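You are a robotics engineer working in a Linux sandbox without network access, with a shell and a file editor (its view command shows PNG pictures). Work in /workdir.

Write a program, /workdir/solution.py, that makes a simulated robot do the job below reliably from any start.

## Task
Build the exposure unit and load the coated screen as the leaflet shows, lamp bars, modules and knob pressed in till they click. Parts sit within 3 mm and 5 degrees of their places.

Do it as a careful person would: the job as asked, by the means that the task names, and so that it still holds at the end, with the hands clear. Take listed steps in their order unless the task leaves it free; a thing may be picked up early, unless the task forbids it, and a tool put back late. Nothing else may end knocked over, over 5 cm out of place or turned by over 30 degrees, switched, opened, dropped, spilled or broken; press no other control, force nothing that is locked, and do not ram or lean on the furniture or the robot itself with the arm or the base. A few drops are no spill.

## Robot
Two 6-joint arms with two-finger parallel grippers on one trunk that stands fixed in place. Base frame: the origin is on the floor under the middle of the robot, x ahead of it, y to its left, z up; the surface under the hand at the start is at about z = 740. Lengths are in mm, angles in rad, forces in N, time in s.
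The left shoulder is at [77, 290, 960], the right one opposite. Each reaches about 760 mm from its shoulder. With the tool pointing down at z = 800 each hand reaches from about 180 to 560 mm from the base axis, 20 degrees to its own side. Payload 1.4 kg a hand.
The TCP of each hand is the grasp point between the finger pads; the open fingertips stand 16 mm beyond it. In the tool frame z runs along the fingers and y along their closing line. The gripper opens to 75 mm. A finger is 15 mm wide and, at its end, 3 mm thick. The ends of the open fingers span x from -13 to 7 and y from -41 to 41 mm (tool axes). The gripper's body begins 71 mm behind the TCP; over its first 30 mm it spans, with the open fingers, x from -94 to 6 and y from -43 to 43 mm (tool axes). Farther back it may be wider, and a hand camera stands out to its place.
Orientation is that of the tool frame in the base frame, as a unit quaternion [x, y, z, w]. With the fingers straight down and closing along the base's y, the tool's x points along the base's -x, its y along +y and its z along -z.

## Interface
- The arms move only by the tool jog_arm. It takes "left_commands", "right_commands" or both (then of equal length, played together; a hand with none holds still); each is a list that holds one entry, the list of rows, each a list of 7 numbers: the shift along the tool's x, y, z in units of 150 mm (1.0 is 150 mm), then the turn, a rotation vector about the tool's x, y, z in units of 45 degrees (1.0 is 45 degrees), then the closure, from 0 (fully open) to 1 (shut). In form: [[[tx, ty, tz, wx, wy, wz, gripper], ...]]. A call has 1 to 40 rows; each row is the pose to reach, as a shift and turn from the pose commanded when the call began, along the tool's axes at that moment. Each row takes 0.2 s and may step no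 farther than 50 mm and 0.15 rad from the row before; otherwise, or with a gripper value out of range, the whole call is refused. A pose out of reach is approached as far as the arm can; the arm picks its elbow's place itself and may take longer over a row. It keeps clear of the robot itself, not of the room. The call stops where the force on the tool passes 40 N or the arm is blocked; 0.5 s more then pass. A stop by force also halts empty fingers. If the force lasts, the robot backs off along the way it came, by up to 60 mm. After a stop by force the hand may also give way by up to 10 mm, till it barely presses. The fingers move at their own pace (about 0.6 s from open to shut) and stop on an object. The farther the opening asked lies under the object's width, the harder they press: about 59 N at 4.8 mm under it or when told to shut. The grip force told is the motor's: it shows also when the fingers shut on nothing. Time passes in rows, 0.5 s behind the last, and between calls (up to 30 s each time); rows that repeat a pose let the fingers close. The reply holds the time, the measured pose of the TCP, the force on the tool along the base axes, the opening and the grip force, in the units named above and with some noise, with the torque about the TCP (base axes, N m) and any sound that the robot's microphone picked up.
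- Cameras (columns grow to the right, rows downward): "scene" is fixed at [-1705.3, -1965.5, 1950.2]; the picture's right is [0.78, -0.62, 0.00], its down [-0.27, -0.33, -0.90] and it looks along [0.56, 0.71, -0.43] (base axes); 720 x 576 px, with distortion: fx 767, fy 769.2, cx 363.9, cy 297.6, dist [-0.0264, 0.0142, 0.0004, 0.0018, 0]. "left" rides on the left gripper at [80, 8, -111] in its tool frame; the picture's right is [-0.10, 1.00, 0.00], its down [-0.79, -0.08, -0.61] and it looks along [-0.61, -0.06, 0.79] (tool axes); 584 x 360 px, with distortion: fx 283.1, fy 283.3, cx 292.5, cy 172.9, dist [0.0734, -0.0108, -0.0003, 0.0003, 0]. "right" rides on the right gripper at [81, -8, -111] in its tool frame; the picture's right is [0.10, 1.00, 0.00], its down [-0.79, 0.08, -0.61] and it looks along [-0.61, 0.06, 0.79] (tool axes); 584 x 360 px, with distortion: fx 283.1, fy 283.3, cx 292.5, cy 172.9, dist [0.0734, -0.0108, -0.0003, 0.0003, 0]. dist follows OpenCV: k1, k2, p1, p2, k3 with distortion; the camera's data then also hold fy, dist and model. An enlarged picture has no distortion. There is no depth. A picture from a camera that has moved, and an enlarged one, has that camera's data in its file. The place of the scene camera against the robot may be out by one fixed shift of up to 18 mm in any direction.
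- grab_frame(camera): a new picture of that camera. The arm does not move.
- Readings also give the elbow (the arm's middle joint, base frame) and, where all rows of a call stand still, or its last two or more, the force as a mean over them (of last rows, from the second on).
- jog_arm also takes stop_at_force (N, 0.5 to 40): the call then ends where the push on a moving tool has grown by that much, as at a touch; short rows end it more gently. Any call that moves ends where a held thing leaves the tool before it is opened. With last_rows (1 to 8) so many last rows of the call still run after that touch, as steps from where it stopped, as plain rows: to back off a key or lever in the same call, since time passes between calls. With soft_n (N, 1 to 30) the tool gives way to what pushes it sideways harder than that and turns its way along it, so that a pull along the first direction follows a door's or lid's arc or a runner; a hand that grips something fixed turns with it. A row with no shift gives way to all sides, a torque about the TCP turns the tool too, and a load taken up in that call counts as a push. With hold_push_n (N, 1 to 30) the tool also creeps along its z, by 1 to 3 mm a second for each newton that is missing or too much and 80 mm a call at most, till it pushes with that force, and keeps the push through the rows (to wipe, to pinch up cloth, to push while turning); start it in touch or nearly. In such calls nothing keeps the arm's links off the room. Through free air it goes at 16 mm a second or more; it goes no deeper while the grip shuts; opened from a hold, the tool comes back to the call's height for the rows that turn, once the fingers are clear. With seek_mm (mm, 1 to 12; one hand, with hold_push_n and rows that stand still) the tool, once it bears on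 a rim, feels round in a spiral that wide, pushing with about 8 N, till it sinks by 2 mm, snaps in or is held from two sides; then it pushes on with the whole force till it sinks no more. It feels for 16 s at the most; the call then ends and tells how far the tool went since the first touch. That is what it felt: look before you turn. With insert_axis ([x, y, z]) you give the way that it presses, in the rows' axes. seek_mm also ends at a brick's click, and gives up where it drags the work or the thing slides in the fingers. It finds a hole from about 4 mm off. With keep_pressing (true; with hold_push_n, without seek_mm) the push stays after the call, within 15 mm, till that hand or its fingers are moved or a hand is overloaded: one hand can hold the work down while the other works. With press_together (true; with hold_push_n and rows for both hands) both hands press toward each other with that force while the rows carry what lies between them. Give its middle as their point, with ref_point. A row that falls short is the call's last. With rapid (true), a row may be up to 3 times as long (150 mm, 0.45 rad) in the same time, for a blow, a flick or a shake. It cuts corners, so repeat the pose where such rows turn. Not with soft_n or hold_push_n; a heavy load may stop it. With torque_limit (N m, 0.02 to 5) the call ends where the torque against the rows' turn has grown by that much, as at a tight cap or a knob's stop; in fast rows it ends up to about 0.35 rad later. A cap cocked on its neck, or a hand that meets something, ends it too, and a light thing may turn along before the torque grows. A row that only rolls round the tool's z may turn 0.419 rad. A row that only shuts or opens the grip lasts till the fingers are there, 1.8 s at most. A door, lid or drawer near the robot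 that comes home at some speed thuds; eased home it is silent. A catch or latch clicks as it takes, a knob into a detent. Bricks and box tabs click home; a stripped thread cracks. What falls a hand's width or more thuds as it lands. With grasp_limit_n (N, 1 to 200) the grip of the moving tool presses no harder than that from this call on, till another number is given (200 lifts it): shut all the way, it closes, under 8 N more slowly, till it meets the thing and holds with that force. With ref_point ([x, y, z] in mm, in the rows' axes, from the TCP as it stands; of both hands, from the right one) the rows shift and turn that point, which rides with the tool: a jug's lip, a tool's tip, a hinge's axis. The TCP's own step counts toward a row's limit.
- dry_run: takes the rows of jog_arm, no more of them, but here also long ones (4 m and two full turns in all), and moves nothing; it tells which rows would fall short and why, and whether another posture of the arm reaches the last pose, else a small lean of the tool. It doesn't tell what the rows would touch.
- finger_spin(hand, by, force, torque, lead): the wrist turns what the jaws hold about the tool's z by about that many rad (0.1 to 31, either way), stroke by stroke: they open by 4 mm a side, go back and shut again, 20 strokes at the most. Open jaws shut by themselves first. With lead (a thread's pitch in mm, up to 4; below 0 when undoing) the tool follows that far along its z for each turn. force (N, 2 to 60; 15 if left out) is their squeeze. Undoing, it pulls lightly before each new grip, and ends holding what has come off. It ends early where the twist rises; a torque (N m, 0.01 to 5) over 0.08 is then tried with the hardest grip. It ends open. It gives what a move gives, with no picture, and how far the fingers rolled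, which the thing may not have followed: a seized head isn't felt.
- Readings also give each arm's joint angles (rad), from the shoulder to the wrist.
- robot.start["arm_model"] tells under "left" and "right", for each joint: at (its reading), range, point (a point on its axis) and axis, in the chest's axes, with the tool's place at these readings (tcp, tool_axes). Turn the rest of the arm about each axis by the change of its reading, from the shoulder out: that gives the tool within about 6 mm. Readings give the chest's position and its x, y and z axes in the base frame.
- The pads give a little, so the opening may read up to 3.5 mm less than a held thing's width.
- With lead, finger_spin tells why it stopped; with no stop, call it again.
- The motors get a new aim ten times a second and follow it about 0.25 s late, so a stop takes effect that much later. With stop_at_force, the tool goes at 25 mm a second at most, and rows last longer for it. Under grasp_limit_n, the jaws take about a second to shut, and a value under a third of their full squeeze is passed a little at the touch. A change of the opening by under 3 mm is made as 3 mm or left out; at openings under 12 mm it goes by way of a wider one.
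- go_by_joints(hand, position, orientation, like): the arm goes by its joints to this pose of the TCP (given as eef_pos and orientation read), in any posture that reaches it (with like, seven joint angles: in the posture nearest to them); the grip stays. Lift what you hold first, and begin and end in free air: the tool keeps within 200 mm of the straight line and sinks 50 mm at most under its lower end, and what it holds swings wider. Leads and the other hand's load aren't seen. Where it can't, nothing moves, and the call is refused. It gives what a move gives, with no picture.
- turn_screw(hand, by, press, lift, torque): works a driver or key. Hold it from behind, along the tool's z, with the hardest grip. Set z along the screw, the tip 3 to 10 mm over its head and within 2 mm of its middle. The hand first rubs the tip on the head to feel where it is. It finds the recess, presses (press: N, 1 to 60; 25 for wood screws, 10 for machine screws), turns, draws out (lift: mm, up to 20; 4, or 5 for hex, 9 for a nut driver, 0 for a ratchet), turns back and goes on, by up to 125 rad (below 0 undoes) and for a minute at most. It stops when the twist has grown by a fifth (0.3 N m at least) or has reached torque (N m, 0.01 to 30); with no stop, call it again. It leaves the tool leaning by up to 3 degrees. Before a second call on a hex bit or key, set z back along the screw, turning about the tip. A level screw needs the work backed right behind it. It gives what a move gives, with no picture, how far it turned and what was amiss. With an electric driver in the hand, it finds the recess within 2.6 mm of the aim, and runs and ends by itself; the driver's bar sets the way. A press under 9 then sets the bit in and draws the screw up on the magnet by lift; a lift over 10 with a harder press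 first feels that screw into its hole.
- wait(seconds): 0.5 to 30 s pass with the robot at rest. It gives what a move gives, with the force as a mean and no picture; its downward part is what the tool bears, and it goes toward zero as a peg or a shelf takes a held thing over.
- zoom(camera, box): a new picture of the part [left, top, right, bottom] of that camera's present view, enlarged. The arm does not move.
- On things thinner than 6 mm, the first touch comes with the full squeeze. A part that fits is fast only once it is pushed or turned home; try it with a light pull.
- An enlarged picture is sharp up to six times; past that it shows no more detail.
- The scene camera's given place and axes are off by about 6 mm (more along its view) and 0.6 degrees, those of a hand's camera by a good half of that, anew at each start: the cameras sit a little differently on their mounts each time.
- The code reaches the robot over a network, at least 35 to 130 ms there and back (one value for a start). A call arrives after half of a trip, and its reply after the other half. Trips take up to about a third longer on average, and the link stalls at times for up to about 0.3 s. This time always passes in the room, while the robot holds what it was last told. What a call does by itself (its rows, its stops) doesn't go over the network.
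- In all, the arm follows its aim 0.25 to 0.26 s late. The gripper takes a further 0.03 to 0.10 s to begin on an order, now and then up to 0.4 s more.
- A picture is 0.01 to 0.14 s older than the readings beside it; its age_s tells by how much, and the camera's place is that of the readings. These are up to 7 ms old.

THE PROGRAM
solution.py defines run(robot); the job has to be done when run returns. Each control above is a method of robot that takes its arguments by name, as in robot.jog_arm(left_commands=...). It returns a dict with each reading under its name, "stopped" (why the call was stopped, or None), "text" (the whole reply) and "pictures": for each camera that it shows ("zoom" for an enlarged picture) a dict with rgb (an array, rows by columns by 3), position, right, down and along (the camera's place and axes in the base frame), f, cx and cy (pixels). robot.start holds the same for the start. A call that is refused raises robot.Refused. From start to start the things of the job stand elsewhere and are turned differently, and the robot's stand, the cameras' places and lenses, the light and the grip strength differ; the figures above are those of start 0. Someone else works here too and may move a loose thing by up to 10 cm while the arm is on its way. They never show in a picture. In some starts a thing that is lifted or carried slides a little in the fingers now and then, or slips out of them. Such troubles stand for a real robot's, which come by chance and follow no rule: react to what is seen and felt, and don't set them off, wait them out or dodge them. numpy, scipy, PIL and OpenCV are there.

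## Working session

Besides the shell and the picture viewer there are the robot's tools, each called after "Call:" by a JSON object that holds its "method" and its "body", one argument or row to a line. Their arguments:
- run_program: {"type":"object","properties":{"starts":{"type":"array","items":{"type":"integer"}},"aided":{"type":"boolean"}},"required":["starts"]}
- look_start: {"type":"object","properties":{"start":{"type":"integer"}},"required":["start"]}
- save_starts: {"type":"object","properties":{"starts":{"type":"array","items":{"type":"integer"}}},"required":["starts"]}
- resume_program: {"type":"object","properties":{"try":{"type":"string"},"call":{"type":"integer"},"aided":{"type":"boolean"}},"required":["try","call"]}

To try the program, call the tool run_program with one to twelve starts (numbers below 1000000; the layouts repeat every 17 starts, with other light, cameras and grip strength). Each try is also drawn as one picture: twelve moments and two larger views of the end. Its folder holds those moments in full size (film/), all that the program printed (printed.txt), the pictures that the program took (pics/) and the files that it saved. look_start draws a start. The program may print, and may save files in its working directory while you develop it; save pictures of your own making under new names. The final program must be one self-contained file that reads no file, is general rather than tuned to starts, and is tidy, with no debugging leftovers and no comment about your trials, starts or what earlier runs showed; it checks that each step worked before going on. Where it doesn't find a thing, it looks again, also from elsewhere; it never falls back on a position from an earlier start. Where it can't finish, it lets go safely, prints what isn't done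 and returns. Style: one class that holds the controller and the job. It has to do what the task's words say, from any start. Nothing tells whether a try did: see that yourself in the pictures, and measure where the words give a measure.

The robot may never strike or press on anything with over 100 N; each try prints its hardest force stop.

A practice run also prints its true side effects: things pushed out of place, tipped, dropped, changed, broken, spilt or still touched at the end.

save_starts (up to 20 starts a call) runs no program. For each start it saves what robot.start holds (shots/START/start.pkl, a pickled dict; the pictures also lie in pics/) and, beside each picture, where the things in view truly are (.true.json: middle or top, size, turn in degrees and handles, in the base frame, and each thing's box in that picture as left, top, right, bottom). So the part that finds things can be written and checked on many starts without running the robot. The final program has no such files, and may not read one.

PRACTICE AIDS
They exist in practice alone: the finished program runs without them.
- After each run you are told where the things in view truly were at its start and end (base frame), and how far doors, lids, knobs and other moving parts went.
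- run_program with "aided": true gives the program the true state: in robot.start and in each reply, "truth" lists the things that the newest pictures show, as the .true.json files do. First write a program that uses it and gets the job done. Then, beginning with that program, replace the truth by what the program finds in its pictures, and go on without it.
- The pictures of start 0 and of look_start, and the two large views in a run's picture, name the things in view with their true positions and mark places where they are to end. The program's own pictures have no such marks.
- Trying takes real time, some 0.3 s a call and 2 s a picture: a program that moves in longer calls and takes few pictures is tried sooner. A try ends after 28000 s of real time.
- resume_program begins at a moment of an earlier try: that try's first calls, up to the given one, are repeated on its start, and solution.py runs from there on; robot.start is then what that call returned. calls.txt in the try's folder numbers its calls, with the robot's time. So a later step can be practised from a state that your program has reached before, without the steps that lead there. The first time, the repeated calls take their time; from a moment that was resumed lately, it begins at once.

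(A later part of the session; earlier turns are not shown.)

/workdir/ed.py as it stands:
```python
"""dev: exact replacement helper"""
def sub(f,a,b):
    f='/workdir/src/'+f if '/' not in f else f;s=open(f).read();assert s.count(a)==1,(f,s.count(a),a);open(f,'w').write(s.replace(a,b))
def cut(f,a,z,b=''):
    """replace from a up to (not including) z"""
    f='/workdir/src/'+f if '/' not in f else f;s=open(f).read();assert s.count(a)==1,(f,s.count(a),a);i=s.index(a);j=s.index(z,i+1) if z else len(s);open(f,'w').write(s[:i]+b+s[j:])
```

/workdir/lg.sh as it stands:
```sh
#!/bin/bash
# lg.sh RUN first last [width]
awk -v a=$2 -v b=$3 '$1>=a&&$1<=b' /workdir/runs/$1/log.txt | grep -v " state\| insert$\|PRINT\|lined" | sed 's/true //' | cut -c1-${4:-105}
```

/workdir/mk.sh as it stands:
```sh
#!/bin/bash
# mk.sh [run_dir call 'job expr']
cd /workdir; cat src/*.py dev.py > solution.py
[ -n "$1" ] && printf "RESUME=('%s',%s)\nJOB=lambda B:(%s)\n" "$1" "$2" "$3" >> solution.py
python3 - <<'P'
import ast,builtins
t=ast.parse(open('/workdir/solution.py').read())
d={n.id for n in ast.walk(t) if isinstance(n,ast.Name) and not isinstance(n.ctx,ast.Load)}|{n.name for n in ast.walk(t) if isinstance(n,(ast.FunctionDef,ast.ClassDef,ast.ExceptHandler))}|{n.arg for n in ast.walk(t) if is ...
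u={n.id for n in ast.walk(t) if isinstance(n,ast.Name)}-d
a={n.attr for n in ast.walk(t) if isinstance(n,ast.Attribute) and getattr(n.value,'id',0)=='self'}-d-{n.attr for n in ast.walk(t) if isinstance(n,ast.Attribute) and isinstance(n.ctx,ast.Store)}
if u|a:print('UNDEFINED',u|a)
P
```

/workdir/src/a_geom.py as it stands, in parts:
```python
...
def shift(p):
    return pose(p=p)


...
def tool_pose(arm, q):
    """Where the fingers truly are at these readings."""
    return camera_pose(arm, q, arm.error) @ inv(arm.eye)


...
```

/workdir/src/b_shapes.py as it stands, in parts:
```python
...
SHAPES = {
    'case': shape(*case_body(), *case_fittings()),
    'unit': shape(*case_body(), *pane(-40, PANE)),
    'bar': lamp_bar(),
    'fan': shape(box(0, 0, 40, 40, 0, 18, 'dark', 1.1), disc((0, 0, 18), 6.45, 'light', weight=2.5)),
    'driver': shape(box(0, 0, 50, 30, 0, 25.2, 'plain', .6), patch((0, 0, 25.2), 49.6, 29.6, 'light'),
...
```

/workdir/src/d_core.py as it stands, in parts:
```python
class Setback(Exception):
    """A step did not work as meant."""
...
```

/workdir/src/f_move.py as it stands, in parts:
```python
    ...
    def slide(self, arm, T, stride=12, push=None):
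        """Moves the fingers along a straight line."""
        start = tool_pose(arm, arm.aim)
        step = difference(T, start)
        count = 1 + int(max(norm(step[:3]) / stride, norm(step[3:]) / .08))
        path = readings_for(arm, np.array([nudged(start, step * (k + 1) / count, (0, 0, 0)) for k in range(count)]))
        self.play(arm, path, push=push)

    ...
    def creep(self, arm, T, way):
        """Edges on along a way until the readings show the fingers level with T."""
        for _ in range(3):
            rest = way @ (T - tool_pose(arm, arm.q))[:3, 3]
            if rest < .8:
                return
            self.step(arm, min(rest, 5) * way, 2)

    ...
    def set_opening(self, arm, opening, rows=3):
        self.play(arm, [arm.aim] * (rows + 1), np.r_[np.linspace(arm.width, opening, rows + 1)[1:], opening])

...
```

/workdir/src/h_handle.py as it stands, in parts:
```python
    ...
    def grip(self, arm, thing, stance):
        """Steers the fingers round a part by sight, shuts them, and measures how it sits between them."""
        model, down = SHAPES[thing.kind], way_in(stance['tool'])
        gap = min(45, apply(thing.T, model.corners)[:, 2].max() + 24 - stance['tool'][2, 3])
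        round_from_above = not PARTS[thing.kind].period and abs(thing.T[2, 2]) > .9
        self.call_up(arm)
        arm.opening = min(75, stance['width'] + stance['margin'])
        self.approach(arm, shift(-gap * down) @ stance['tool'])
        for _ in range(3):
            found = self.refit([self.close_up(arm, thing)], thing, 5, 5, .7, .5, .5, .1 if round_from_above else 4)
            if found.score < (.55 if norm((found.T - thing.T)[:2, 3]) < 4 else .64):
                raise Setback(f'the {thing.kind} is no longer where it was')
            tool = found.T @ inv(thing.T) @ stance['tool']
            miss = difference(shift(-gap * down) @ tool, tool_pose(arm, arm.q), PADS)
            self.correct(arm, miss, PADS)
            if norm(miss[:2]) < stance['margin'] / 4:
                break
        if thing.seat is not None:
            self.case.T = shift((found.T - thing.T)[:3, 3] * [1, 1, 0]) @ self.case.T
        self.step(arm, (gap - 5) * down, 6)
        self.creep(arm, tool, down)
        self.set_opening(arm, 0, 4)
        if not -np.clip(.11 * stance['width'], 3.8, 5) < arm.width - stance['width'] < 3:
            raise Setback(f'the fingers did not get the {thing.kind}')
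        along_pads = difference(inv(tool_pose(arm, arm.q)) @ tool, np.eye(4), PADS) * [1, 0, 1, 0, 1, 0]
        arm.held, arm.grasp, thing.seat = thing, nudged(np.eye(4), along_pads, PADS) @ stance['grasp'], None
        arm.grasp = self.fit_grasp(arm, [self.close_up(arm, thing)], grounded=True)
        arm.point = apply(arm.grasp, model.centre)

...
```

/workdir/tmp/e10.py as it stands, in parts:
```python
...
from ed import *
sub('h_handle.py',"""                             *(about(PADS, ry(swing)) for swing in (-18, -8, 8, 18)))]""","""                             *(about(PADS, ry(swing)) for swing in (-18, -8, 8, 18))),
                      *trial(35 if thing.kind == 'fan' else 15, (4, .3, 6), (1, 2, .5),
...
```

Call:
{"method": "resume_program", "body": {
  "try": "038_start130",
  "call": 358,
  "aided": true
}}

```text
start 130: the program ran to its end; ended at 648 s after 18 calls; force stops 0; side effects: uv pad is still touched; picture: runs/039_start130/film.png
truly, at the start (base frame, mm): exposure unit case middle [567.0, 105.0, 759.0], turned -88.0 degrees; corner post middle [453.0, 320.0, 780.0], turned -74.0 degrees; corner post middle [393.0, 269.0, 771.0], turned -54.0 degrees; corner post middle [334.0, 417.0, 780.0], turned 66.0 degrees; corner post middle [338.0, 372.0, 780.0], turned 92.0 degrees; framed glass pane middle [602.0, 517.0, 755.0], turned 44.0 degrees; coated screen middle [378.0, 533.0, 758.0], turned 97.0 degrees; pressure pad middle [605.0, -144.0, 780.0], turned -87.0 degrees; ring weight middle [575.0, -330.0, 759.0], turned 76.0 degrees; lamp bar middle [520.0, -149.0, 757.0], turned -87.0 degrees; lamp bar middle [340.0, -58.0, 754.0], turned -90.0 degrees; lamp bar middle [432.0, -154.0, 757.0], turned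 -87.0 degrees; lamp bar middle [388.0, -157.0, 757.0], turned -87.0 degrees; lamp driver middle [328.0, -321.0, 764.0], turned -167.0 degrees; cooling fan middle [497.0, -282.0, 758.0], turned 3.0 degrees; switch module middle [468.0, -330.0, 760.0], turned 58.0 degrees
truly, at the end (base frame, mm): exposure unit case middle [384.0, 108.0, 759.0], turned -87.0 degrees; corner post middle [453.0, 320.0, 780.0], turned -74.0 degrees; corner post middle [393.0, 269.0, 771.0], turned -54.0 degrees; corner post middle [334.0, 417.0, 780.0], turned 66.0 degrees; corner post middle [338.0, 372.0, 780.0], turned 92.0 degrees; framed glass pane middle [602.0, 517.0, 755.0], turned 44.0 degrees; coated screen middle [378.0, 533.0, 758.0], turned 97.0 degrees; pressure pad middle [583.0, -182.0, 780.0], turned -86.0 degrees; ring weight middle [575.0, -330.0, 759.0], turned 76.0 degrees; lamp bar middle [520.0, -149.0, 757.0], turned -87.0 degrees; lamp bar middle [327.0, 145.0, 760.0], turned -86.0 degrees; lamp bar middle [363.0, 147.0, 760.0], turned -86.0 degrees; lamp bar middle [399.0, 149.0, 760.0], turned 93.0 degrees; lamp driver middle [328.0, -321.0, 764.0], turned -167.0 degrees; cooling fan middle [497.0, -282.0, 758.0], turned 3.0 degrees; switch module middle [468.0, -330.0, 760.0], turned 58.0 degrees
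Traceback (most recent call last):
  File "solution.py", line 2034, in dev_run
    job(B)
    ~~~^^^
  File "solution.py", line 2041, in <lambda>
    JOB=lambda B:(B.fit_one(*FITTING[0]))
                  ~~~~~~~~~^^^^^^^^^^^^^
  File "solution.py", line 1995, in g
    try:r=f(s,*a,**k)
          ~^^^^^^^^^^
  File "solution.py", line 1893, in fit_one
    self.advance(things, self.open_seats(kind, places))
    ~~~~~~~~~~~~^^^^^^^^^^^^^^^^^^^^^^^^^^^^^^^^^^^^^^^
  File "solution.py", line 1869, in advance
    self.grip(arm, thing, plan.pick)
    ~~~~~~~~~^^^^^^^^^^^^^^^^^^^^^^^
  File "solution.py", line 1995, in g
    try:r=f(s,*a,**k)
          ~^^^^^^^^^^
  File "solution.py", line 1995, in g
    try:r=f(s,*a,**k)
          ~^^^^^^^^^^
  File "solution.py", line 1529, in grip
    raise Setback(f'the fingers did not get the {thing.kind}')
<run_path>.Setback: the fingers did not get the bar
```

```bash
cd /workdir && grep "STEP\|plan\|shut" runs/039_start130/log.txt | uniq | head -14 | cut -c1-140; python3 show.py 039_start130 359-372 3 0.8
```

```text
358 plan bar 6.6 r@[517 -155 769] tilt7 ask0 m16 -> r@[413 -126 768] tilt7 ask0 m16 STAGE
364 STEP [518.5 -153.7 789.5] [517.1 -153.9 788.3] [-0 -6 6 -10 -0 2.] [2 5 4 -4 3 2.] [3 -1 2.]
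365 STEP [518.3 -153.8 789.2] [517.1 -153.9 784.6] [-0 -14 7 -5 -0 2.] [2 5 4 -4 3 2.] [3 0 3.]
366 STEP [517.8 -153.5 788.2] [517.1 -153.9 781] [-0 -17 2 6 2 4.] [2 5 4 -4 3 2.] [-9 -2 5.]
367 STEP [518 -153.5 788.2] [517.1 -153.9 777.3] [-0 -23 -1 14 2 4.] [2 5 4 -4 3 2.] [-2 -1 4.]
368 STEP [518.9 -154 788.4] [517.1 -153.9 773.7] [-2 -28 -8 25 4 6.] [2 5 4 -4 3 2.] [-8 -2 6.]
369 STEP [518.9 -154 788.4] [517.1 -153.9 773.7] [-2 -28 -8 25 4 6.] [2 5 4 -4 3 2.] [-8 -2 6.]
370 STEP [518.4 -153.7 788.1] [517.1 -153.9 768.7] [-2 -37 -11 37 6 7.] [2 5 4 -4 3 2.] [-2 -2 7.]
371 STEP [518.4 -153.7 788.1] [517.1 -153.9 768.7] [-2 -37 -11 37 6 7.] [2 5 4 -4 3 2.] [-2 -2 7.]
372 STEP [518 -153.6 787.2] [517.1 -153.9 763.7] [-2 -44 -14 50 7 7.] [2 5 4 -4 3 2.] [-3 -1 7.]
373 STEP [518 -153.6 787.2] [517.1 -153.9 763.7] [-2 -44 -14 50 7 7.] [2 5 4 -4 3 2.] [-3 -1 7.]
374 STEP [518.2 -153.6 786.7] [517.1 -153.9 758.7] [-4 -51 -17 61 13 9.] [2 5 4 -4 3 2.] [-4 -2 10.]
376 shut w 0.0 want 14.0 at [531.5 -151.7 787.4] truth true [520 -149 757] y-87 T0
    self.grip(arm, thing, plan.pick)
```

View /workdir/m.png

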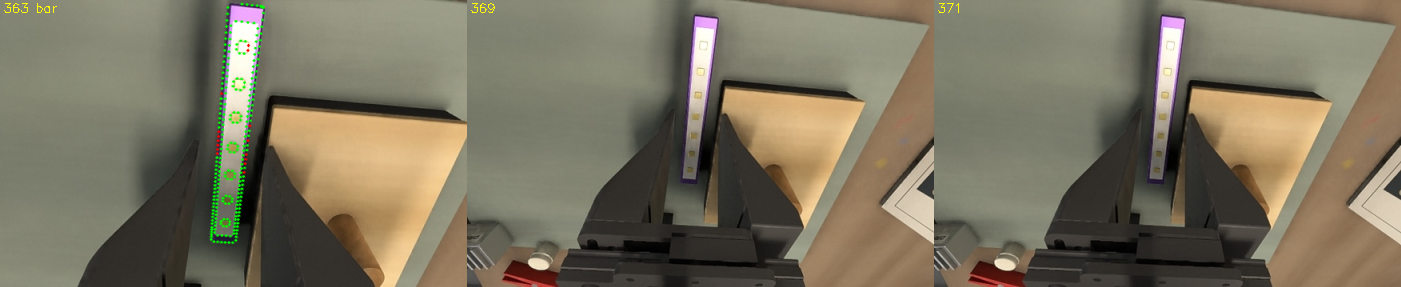

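```bash
cd /workdir && python3 - <<'E'
from ed import *
sub('h_handle.py','''        self.creep(arm, tool, down)
        self.set_opening(arm, 0, 4)
''','''        self.creep(arm, tool, down)
        if down @ (tool - tool_pose(arm, arm.q))[:3, 3] > 7:
            for other in self.things:
                other.unsure |= other.seat is None and norm((other.T - thing.T)[:2, 3]) < 90 + SHAPES[other.kind].size[0] / 2
            self.slide(arm, shift(-(gap + 10) * down) @ tool)
            raise Setback(f'something is in the way to the {thing.kind}')
        self.set_opening(arm, 0, 4)
''')
E
./mk.sh 038_start130 358 "B.install(FITTING[:1])"; ./lg.sh 038_start120 240 285 130; ./lg.sh 038_start137 228 246 130; ./lg.sh 038_start129 755 768 130
```

```text
242 inspect bar 0.93 [403 -231.1 757.3] y135.5 T0.0 [406 -231 757] y-45 T0
245 case [528.5 39.5 740] y-91.7 T0.0 [533 40 759] y-92 T0
249 correct [-3.1 1.8 -7.1 0.1 0.5 0.2]
252 shut w 2.9 want 14.0 at [433.8 26.1 769.8] truth [485 -190 757] y-90 T0
269 bear 0 [256.55 23.62 770.07] F [14 0 1]
274 case [354.9 45 740] y-90.2 T0.0 [360 45 759] y-90 T0
274 plan bar 1.6 r@[481 -190 769] tilt0 ask0 m16 -> r@[301 85 772] tilt0 ask0 m8
279 refit bar 0.94 n208 [0.6 -0.2 -0.2 0.3 0.4 0.1]
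279 correct [-0.7 1.4 -3.1 0.3 0.6 0.4]
283 shut w 13.2 want 14.0 at [480.2 -188.7 768] truth [484 -190 757] y-90 T0
284 grasp1 0.89 n126 [0.2 0.1 -0 -0.3 -0.1 -0]
284 picked bar w 13.2 sag [0.1 -0.4 -1 -0 0.1 -0.1]
230 shut w 3.0 want 16.0 at [376.7 47.6 769.4] truth [368 211 771] y-28 T0
243 bear 0 [255.49 26.47 769.35] F [13 1 1]
758 case [398.4 28.1 740] y0.0 T0.0 [398 24 759] y0 T0
761 correct [0.5 -0.9 -4.5 0.3 -0.2 0.1]
764 shut w 2.8 want 16.0 at [260 26.3 772.1] truth [272 95 783] y-170 T0
766 >> ['stopped in row 2 (left hand): the arm was blocked; the commanded pose is now the measured one']
767 bear 0 [261.38 26.21 771.87] F [-2 2 0]
```

Call:
{"method": "resume_program", "body": {
  "try": "038_start130",
  "call": 358,
  "aided": true
}}

```text
start 130: the program ran to its end; ended at 830 s after 120 calls; force stops 0; side effects: none; picture: runs/040_start130/film.png
truly, at the start (base frame, mm): exposure unit case middle [567.0, 105.0, 759.0], turned -88.0 degrees; corner post middle [453.0, 320.0, 780.0], turned -74.0 degrees; corner post middle [393.0, 269.0, 771.0], turned -54.0 degrees; corner post middle [334.0, 417.0, 780.0], turned 66.0 degrees; corner post middle [338.0, 372.0, 780.0], turned 92.0 degrees; framed glass pane middle [602.0, 517.0, 755.0], turned 44.0 degrees; coated screen middle [378.0, 533.0, 758.0], turned 97.0 degrees; pressure pad middle [605.0, -144.0, 780.0], turned -87.0 degrees; ring weight middle [575.0, -330.0, 759.0], turned 76.0 degrees; lamp bar middle [520.0, -149.0, 757.0], turned -87.0 degrees; lamp bar middle [340.0, -58.0, 754.0], turned -90.0 degrees; lamp bar middle [432.0, -154.0, 757.0], turned -87.0 degrees; lamp bar middle [388.0, -157.0, 757.0], turned -87.0 degrees; lamp driver middle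 [328.0, -321.0, 764.0], turned -167.0 degrees; cooling fan middle [497.0, -282.0, 758.0], turned 3.0 degrees; switch module middle [468.0, -330.0, 760.0], turned 58.0 degrees
truly, at the end (base frame, mm): exposure unit case middle [384.0, 108.0, 759.0], turned -87.0 degrees; corner post middle [453.0, 320.0, 780.0], turned -74.0 degrees; corner post middle [393.0, 269.0, 771.0], turned -54.0 degrees; corner post middle [334.0, 417.0, 780.0], turned 66.0 degrees; corner post middle [338.0, 372.0, 780.0], turned 92.0 degrees; framed glass pane middle [602.0, 517.0, 755.0], turned 44.0 degrees; coated screen middle [378.0, 533.0, 758.0], turned 97.0 degrees; pressure pad middle [583.0, -182.0, 780.0], turned -86.0 degrees; ring weight middle [575.0, -330.0, 759.0], turned 76.0 degrees; lamp bar middle [520.0, -149.0, 757.0], turned -87.0 degrees; lamp bar middle [327.0, 145.0, 760.0], turned -86.0 degrees; lamp bar middle [363.0, 147.0, 760.0], turned -86.0 degrees; lamp bar middle [399.0, 149.0, 760.0], turned 93.0 degrees; lamp driver middle [328.0, -321.0, 764.0], turned -167.0 degrees; cooling fan middle [497.0, -282.0, 758.0], turned 3.0 degrees; switch module middle [468.0, -330.0, 760.0], turned 58.0 degrees
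Traceback (most recent call last):
  File "solution.py", line 2039, in dev_run
    job(B)
    ~~~^^^
  File "solution.py", line 2046, in <lambda>
    JOB=lambda B:(B.install(FITTING[:1]))
                  ~~~~~~~~~^^^^^^^^^^^^^
  File "solution.py", line 1911, in install
    self.persist(self.fit_one, kind, places)
    ~~~~~~~~~~~~^^^^^^^^^^^^^^^^^^^^^^^^^^^^
  File "solution.py", line 1866, in persist
    raise Failure
<run_path>.Failure
```

```bash
cd /workdir && grep "inspect\|plan\|shut\|SETB\|heard" runs/040_start130/log.txt | cut -c1-120
```

```text
358 plan bar 6.6 r@[517 -155 769] tilt7 ask0 m16 -> r@[413 -126 768] tilt7 ask0 m16 STAGE
369 SETBACK in grip something is in the way to the bar
379 inspect pad 0.00 [596.3 -143 780.1] y93.2 T0.2 true [583 -182 780] y-86 T0
391 inspect pad 0.99 [579.6 -189.2 781.3] y93.4 T0.1 true [583 -182 780] y-86 T0
397 inspect bar 0.92 [516.6 -153.8 757.5] y93.3 T0.2 true [520 -149 757] y-87 T0
397 SETBACK in choose there is no way to take the bar
408 inspect bar 0.94 [517 -153.2 757.4] y93.3 T0.1 true [520 -149 757] y-87 T0
408 SETBACK in choose there is no way to take the bar
418 inspect bar 0.94 [516.9 -154.7 757.7] y93.3 T0.1 true [520 -149 757] y-87 T0
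418 SETBACK in choose there is no way to take the bar
428 inspect bar 0.94 [516.1 -152.8 758.2] y93.1 T0.1 true [520 -149 757] y-87 T0
428 SETBACK in choose there is no way to take the bar
438 inspect bar 0.94 [516.4 -153.6 757.4] y93.3 T0.2 true [520 -149 757] y-87 T0
438 SETBACK in choose there is no way to take the bar
448 inspect bar 0.92 [516.8 -154 757.2] y93.4 T0.1 true [520 -149 757] y-87 T0
448 SETBACK in choose there is no way to take the bar
458 inspect bar 0.93 [516.6 -153.8 757.5] y93.4 T0.1 true [520 -149 757] y-87 T0
458 SETBACK in choose there is no way to take the bar
468 inspect bar 0.94 [516.8 -153.1 757.6] y93.3 T0.1 true [520 -149 757] y-87 T0
468 SETBACK in choose there is no way to take the bar
478 inspect bar 0.93 [516.9 -153.8 757.1] y93.4 T0.2 true [520 -149 757] y-87 T0
478 SETBACK in choose there is no way to take the bar
```

```bash
cd /workdir; wc -l src/*.py; cat src/g_plan.py
```

```text
   209 src/a_geom.py
   284 src/b_shapes.py
   280 src/c_vision.py
   163 src/d_core.py
   148 src/e_find.py
   212 src/f_move.py
   192 src/g_plan.py
   477 src/h_handle.py
  1965 total
    # ------------------------------------------------------------ taking stock

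    def nearest_arm(self, point):
        return min(self.arms.values(), key=lambda arm: norm(point - arm.links.base))

    def look_round(self, point, radius, count):
        """Pictures of a ball round a point from directions that differ."""
        arm = self.nearest_arm(point)
        self.call_up(arm)
        posts, pictures, arm.opening = self.lookouts(arm, point), [], 75
        cost = np.abs(posts.distance - 3.2 * radius) / 150 - 2 * np.minimum(posts.ray[:, 2], .85)
        for _ in range(count if len(cost) else 0):
            best = np.argmin(cost + 1.5 * np.abs(posts.q - arm.aim).max(1))
            cost = cost + 8 * np.maximum(0, .6 - norm(posts.ray - posts.ray[best], axis=1))
            self.travel(arm, posts.q[best])
            pictures.append(self.snap(arm, point, radius))
        return pictures

    def inspect(self, kind, T):
        """Measures a part from close by."""
        model = SHAPES[kind]
        return self.identify(self.look_round(apply(T, model.centre), norm(model.size) / 2 + 20, 3), kind, T)

    def missing(self, kind):
        return PARTS[kind].count - sum(thing.kind == kind for thing in self.things)

    def follow_up(self, kind, candidates):
        """Inspects what looks like a missing part, and takes into stock what is one."""
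        doubtful = []

        def enter(found):
            centre = apply(found.T, SHAPES[kind].centre)
            if self.missing(kind) and all(norm(centre - apply(self.place_of(thing), SHAPES[thing.kind].centre)) > 12
                                          for thing in self.things):
                self.things.append(Record(kind=kind, T=found.T, seat=None, unsure=False))

        for candidate in sorted(candidates, key=lambda found: -found.score)[:self.missing(kind) + 4]:
            if not self.missing(kind) or len(doubtful) >= self.missing(kind) and candidate.score < .6:
                break
            found = self.inspect(kind, candidate.T)
            if found.score > .8:
                enter(found)
            elif found.score > .68:
                doubtful.append(found)
        for found in sorted(doubtful, key=lambda found: -found.score):
            enter(found)

    def bench(self):
        """Low and high corner of the area that the mats and the case span."""
        mats = np.array([fixture.T[:2, 3] for fixture in self.fixtures if fixture.kind == 'mat'])
        middle = np.r_[mats[:, 0].mean(), mats[:, 1].mean() if len(mats) == 2 else self.case.T[1, 3]]
        return middle + np.array([[-175, -415], [175, 415]])

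    def take_stock(self, kinds, pictures=()):
        """Finds the missing parts of these kinds: in the given pictures, then in new ones from nearer and nearer."""
        region = self.bench() + [[-70, -70], [110, 70]]
        for spacing in (None, 260, 170):
            if spacing and any(map(self.missing, kinds)):
                xs, ys = (np.linspace(low + 90, high - 90, 1 + round((high - low - 180) / spacing)) for low, high in region.T)
                pictures = [picture for point in lattice(xs, ys, [TABLE]) for picture in self.look_round(point, spacing / 2, 1)]
            for kind in filter(self.missing, kinds):
                self.follow_up(kind, self.search(pictures, kind, region))

    def find_again(self, thing):
        """Looks for a part where it was last, then round there, then all over the bench."""
        T, model = self.place_of(thing), SHAPES[thing.kind]
        self.things = [other for other in self.things if other is not thing]
        T = shift(-max(0, headroom(self.ground().heights, apply(T, model.edges['point']))) * Z) @ T
        found = self.inspect(thing.kind, T)
        if found.score > (.65 if norm(difference(found.T, T, model.centre)[:3]) < 10 else .72):
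            self.things.append(Record(kind=thing.kind, T=found.T, seat=None, unsure=False))
            return
        point = np.r_[T[:2, 3], TABLE + 15]
        pictures = self.look_round(point, 130, 3)
        self.follow_up(thing.kind, self.search(pictures, thing.kind, point[:2] + np.array([[-150], [150]])))
        if self.missing(thing.kind):
            self.follow_up(thing.kind, [self.rummage(pictures, thing.kind, point) for _ in range(3)])
        self.take_stock([thing.kind])

    def find_case(self):
        """Measures the case anew; a new place has to show in two pictures."""
        point, places = apply(self.case.T, SHAPES['case'].centre), [self.case.T]
        for count, doubt in ((1, 8), (3, 48)):
            for picture in self.look_round(point, 100 + 30 * count, count):
                T = self.sight_case(picture, self.case.T, doubt)
                if T is not None and any(norm((T - other)[:2, 3]) < 9 for other in places):
                    self.case.T = levelled(T, TABLE)
                    return
                places += [T] * (T is not None)
        raise Setback('the case is not in view')

    # ------------------------------------------------------------ planning

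    def stances(self, kind, lie, spots, leans, obstacles):
        """Every way for a hand to hold a part that lies so, moved to each of the spots, with its cost."""
        model, ways, rows, spare = SHAPES[kind], grasps(kind), [], len(spots) > 1
        for R, margin, penalty in leans:
            T = lie @ ways.T @ about(PADS, R)
            askance = np.abs((lie @ ways.T)[:, 2, 1])
            chosen = np.flatnonzero((T[:, 2, 2] < -.45) & ((askance < askance.min() + .02) | (PARTS[kind].period > 0)
                                                           | (len(spots) == 1) & (askance < .5)))
            T = T[chosen]
            if leans is TIPPED:
                T[:, 2, 3] -= apply(T @ inv(ways.T[chosen]), model.corners)[..., 2].min(1)
            if len(spots) > 1:
                above = np.hstack([fingers_at(T, ways.width[chosen]), apply(T, BULK)])[..., 2].min(1) > 0
                T, chosen = T[above], chosen[above]
            for number, arm in enumerate(self.arms.values()):
                for first in range(0, len(spots), 20):
                    poses = spots[first:first + 20, None] @ T
                    leeway = np.min([self.leeway(arm, readings_for(arm, shift(-up * way_in(poses)) @ poses)) for up in (0, 45)], axis=0)
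                    spot, way = np.nonzero(leeway > .04 + .04 * spare)
                    poses, leeway, way = poses[spot, way], leeway[spot, way], chosen[way]
                    fingers = np.hstack([fingers_at(poses, ways.width[way] + extra) for extra in (0, margin)])
                    room, bulk = headroom(obstacles.near, fingers), self.clearance(arm, poses, obstacles.far)
                    row = np.zeros(len(way), STANCE)
                    row['sight'] = sight = unit(apply(poses, arm.eye[:3, 3]) - apply(poses, PADS))[:, 2]
                    row['arm'], row['spot'], row['family'] = number, first + spot, 2 * ways.family[way] + number
                    row['tool'], row['grasp'], row['width'], row['margin'] = poses, inv(ways.T[way]), ways.width[way], margin
                    row['cost'] = (penalty + ways.flaw[way] + 5 * (1 + poses[:, 2, 2]) + 2 * (1 - sight) + 3 * askance[way] ** 2
                                   + 6 * np.maximum(0, .3 - leeway) + np.maximum(0, 1 - bulk / 20)
                                   + np.clip(1 - headroom(obstacles.wide, fingers), 0, 1.5) + .4 * np.maximum(0, 3 - room))
                    rows.append(row[(room > .3) & (bulk > 5 * spare)])
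        return np.concatenate([np.zeros(0, STANCE), *rows])

    def free_spots(self, kind, lie, heights):
        """Moves that take a part lying at the origin to level, free places."""
        high, low, (near, far) = widened(heights, 14), -widened(-heights, 14), self.bench()
        period = PARTS[kind].period if lie[2, 2] > .9 else 360
        points = lattice(np.arange(near[0] + 15, far[0] - 100, 12), np.arange(near[1] + 20, far[1] - 20, 12), [0])
        points[:, 2] = heights[map_index(points)]
        points = points[(points[:, 2] < TABLE + MAT + 1) & (high - low < 1)[map_index(points)]]
        spots = np.concatenate([np.zeros((0, 4, 4)), *pose(rz(np.arange(0, period or 1, 15)), points[:, None])])
        footprint = apply(spots @ lie, SHAPES[kind].edges['point'][::7])
        under = map_index(footprint)
        spots = spots[(high[under].max(1) - low[under].min(1) < 1) & (footprint[..., 0].min(1) > near[0] - 10)]
        return self.chance.permutation(spots)[:300 if period else 60]

    def plan(self, thing, seats, keep_free, detours):
        """The next pick and put on the cheapest way to one of the seats or, without seats, to a free place.

        With detours, a part that no one grasp serves at both ends is set down in between and taken anew."""
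        kind, here, size = thing.kind, np.eye(4)[None], 2 * grasps(thing.kind).family.max() + 2
        obstacles, small = self.obstacles(thing), SHAPES[kind].size[1] < 45
        around = Record(near=obstacles.near, wide=obstacles.wide, far=self.obstacles().far)
        picks = self.stances(kind, thing.T, here, STRAIGHT + ASKEW * int(norm(SHAPES[kind].size) < 66), around)
        picks['cost'] += 2 * self.setbacks * self.chance.random(len(picks))
        puts, ends = np.zeros(0, STANCE), []
        for seat in seats:
            puts = np.r_[puts, self.stances(kind, self.case.T @ seat, here, [(np.eye(3), 8, 0)], obstacles)]
            ends += [seat] * (len(puts) - len(ends))
        puts['cost'] = (2 * puts['cost'] + (10 if small else 35) * np.maximum(0, .68 - puts['sight'])
                        + 40 * np.maximum(0, .74 + puts['tool'][:, 2, 2]))
        if kind in ('pad', 'weight'):
            # Only from over a corner does the camera see sides of the pane that run both ways.
            puts['cost'] += 8 * np.maximum(0, np.abs(np.cos(2 * DEG * heading((inv(self.case.T) @ puts['tool'])[:, :3, 1]))) - .55)

        def totals(stances):
            return stances['cost'] + least(puts['cost'], puts['family'], size)[stances['family']]

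        if detours:
            heights = np.maximum(obstacles.heights, height_map(keep_free))
            for R in [np.eye(3), rx(90)][:1 + (small and thing.T[2, 2] < .7)]:
                lie = resting(SHAPES[kind], R)
                spots = self.free_spots(kind, lie, heights)
                level = self.stances(kind, lie, spots, STRAIGHT[:1], obstacles)
                onward = least(totals(level) if seats else level['cost'], level['spot'], len(spots))
                if kind == 'bar' and thing.T[2, 2] < .7:
                    level = np.concatenate([level, *(self.stances(kind, shift(1.5 * Z) @ resting(SHAPES[kind], rx(tip) @ R),
                                                                  spots, NARROW, obstacles) for tip in (-34, 34))])
                elif small and kind != 'post' and thing.T[2, 2] < .7:
                    level = np.r_[level, self.stances(kind, lie, spots, TIPPED, obstacles)]
                level['cost'] += onward[level['spot']] + 3.5
                puts = np.r_[puts, level]
        if not np.isfinite(totals(picks)).any():
            return Record(thing=thing, cost=np.inf)
        pick = picks[totals(picks).argmin()]
        best = np.where(puts['family'] == pick['family'], puts['cost'], np.inf).argmin()
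        pick['grasp'] = puts[best]['grasp']
        return Record(thing=thing, cost=totals(picks).min(), arm=self.arms[HANDS[pick['arm']]], pick=pick, put=puts[best],
                      seat=ends[best] if best < len(ends) else None)

    def choose(self, things, seats, keep_free):
        """The plan for the handiest of some parts."""
        plans = sorted((self.plan(thing, seats, keep_free, False) for thing in things), key=lambda plan: plan.cost)
        for plan in plans:
            if plan.cost > 7:
                plan = self.plan(plan.thing, seats, keep_free, True)
            if np.isfinite(plan.cost):
                return plan
        raise Setback(f'there is no way to take the {things[0].kind}')
```

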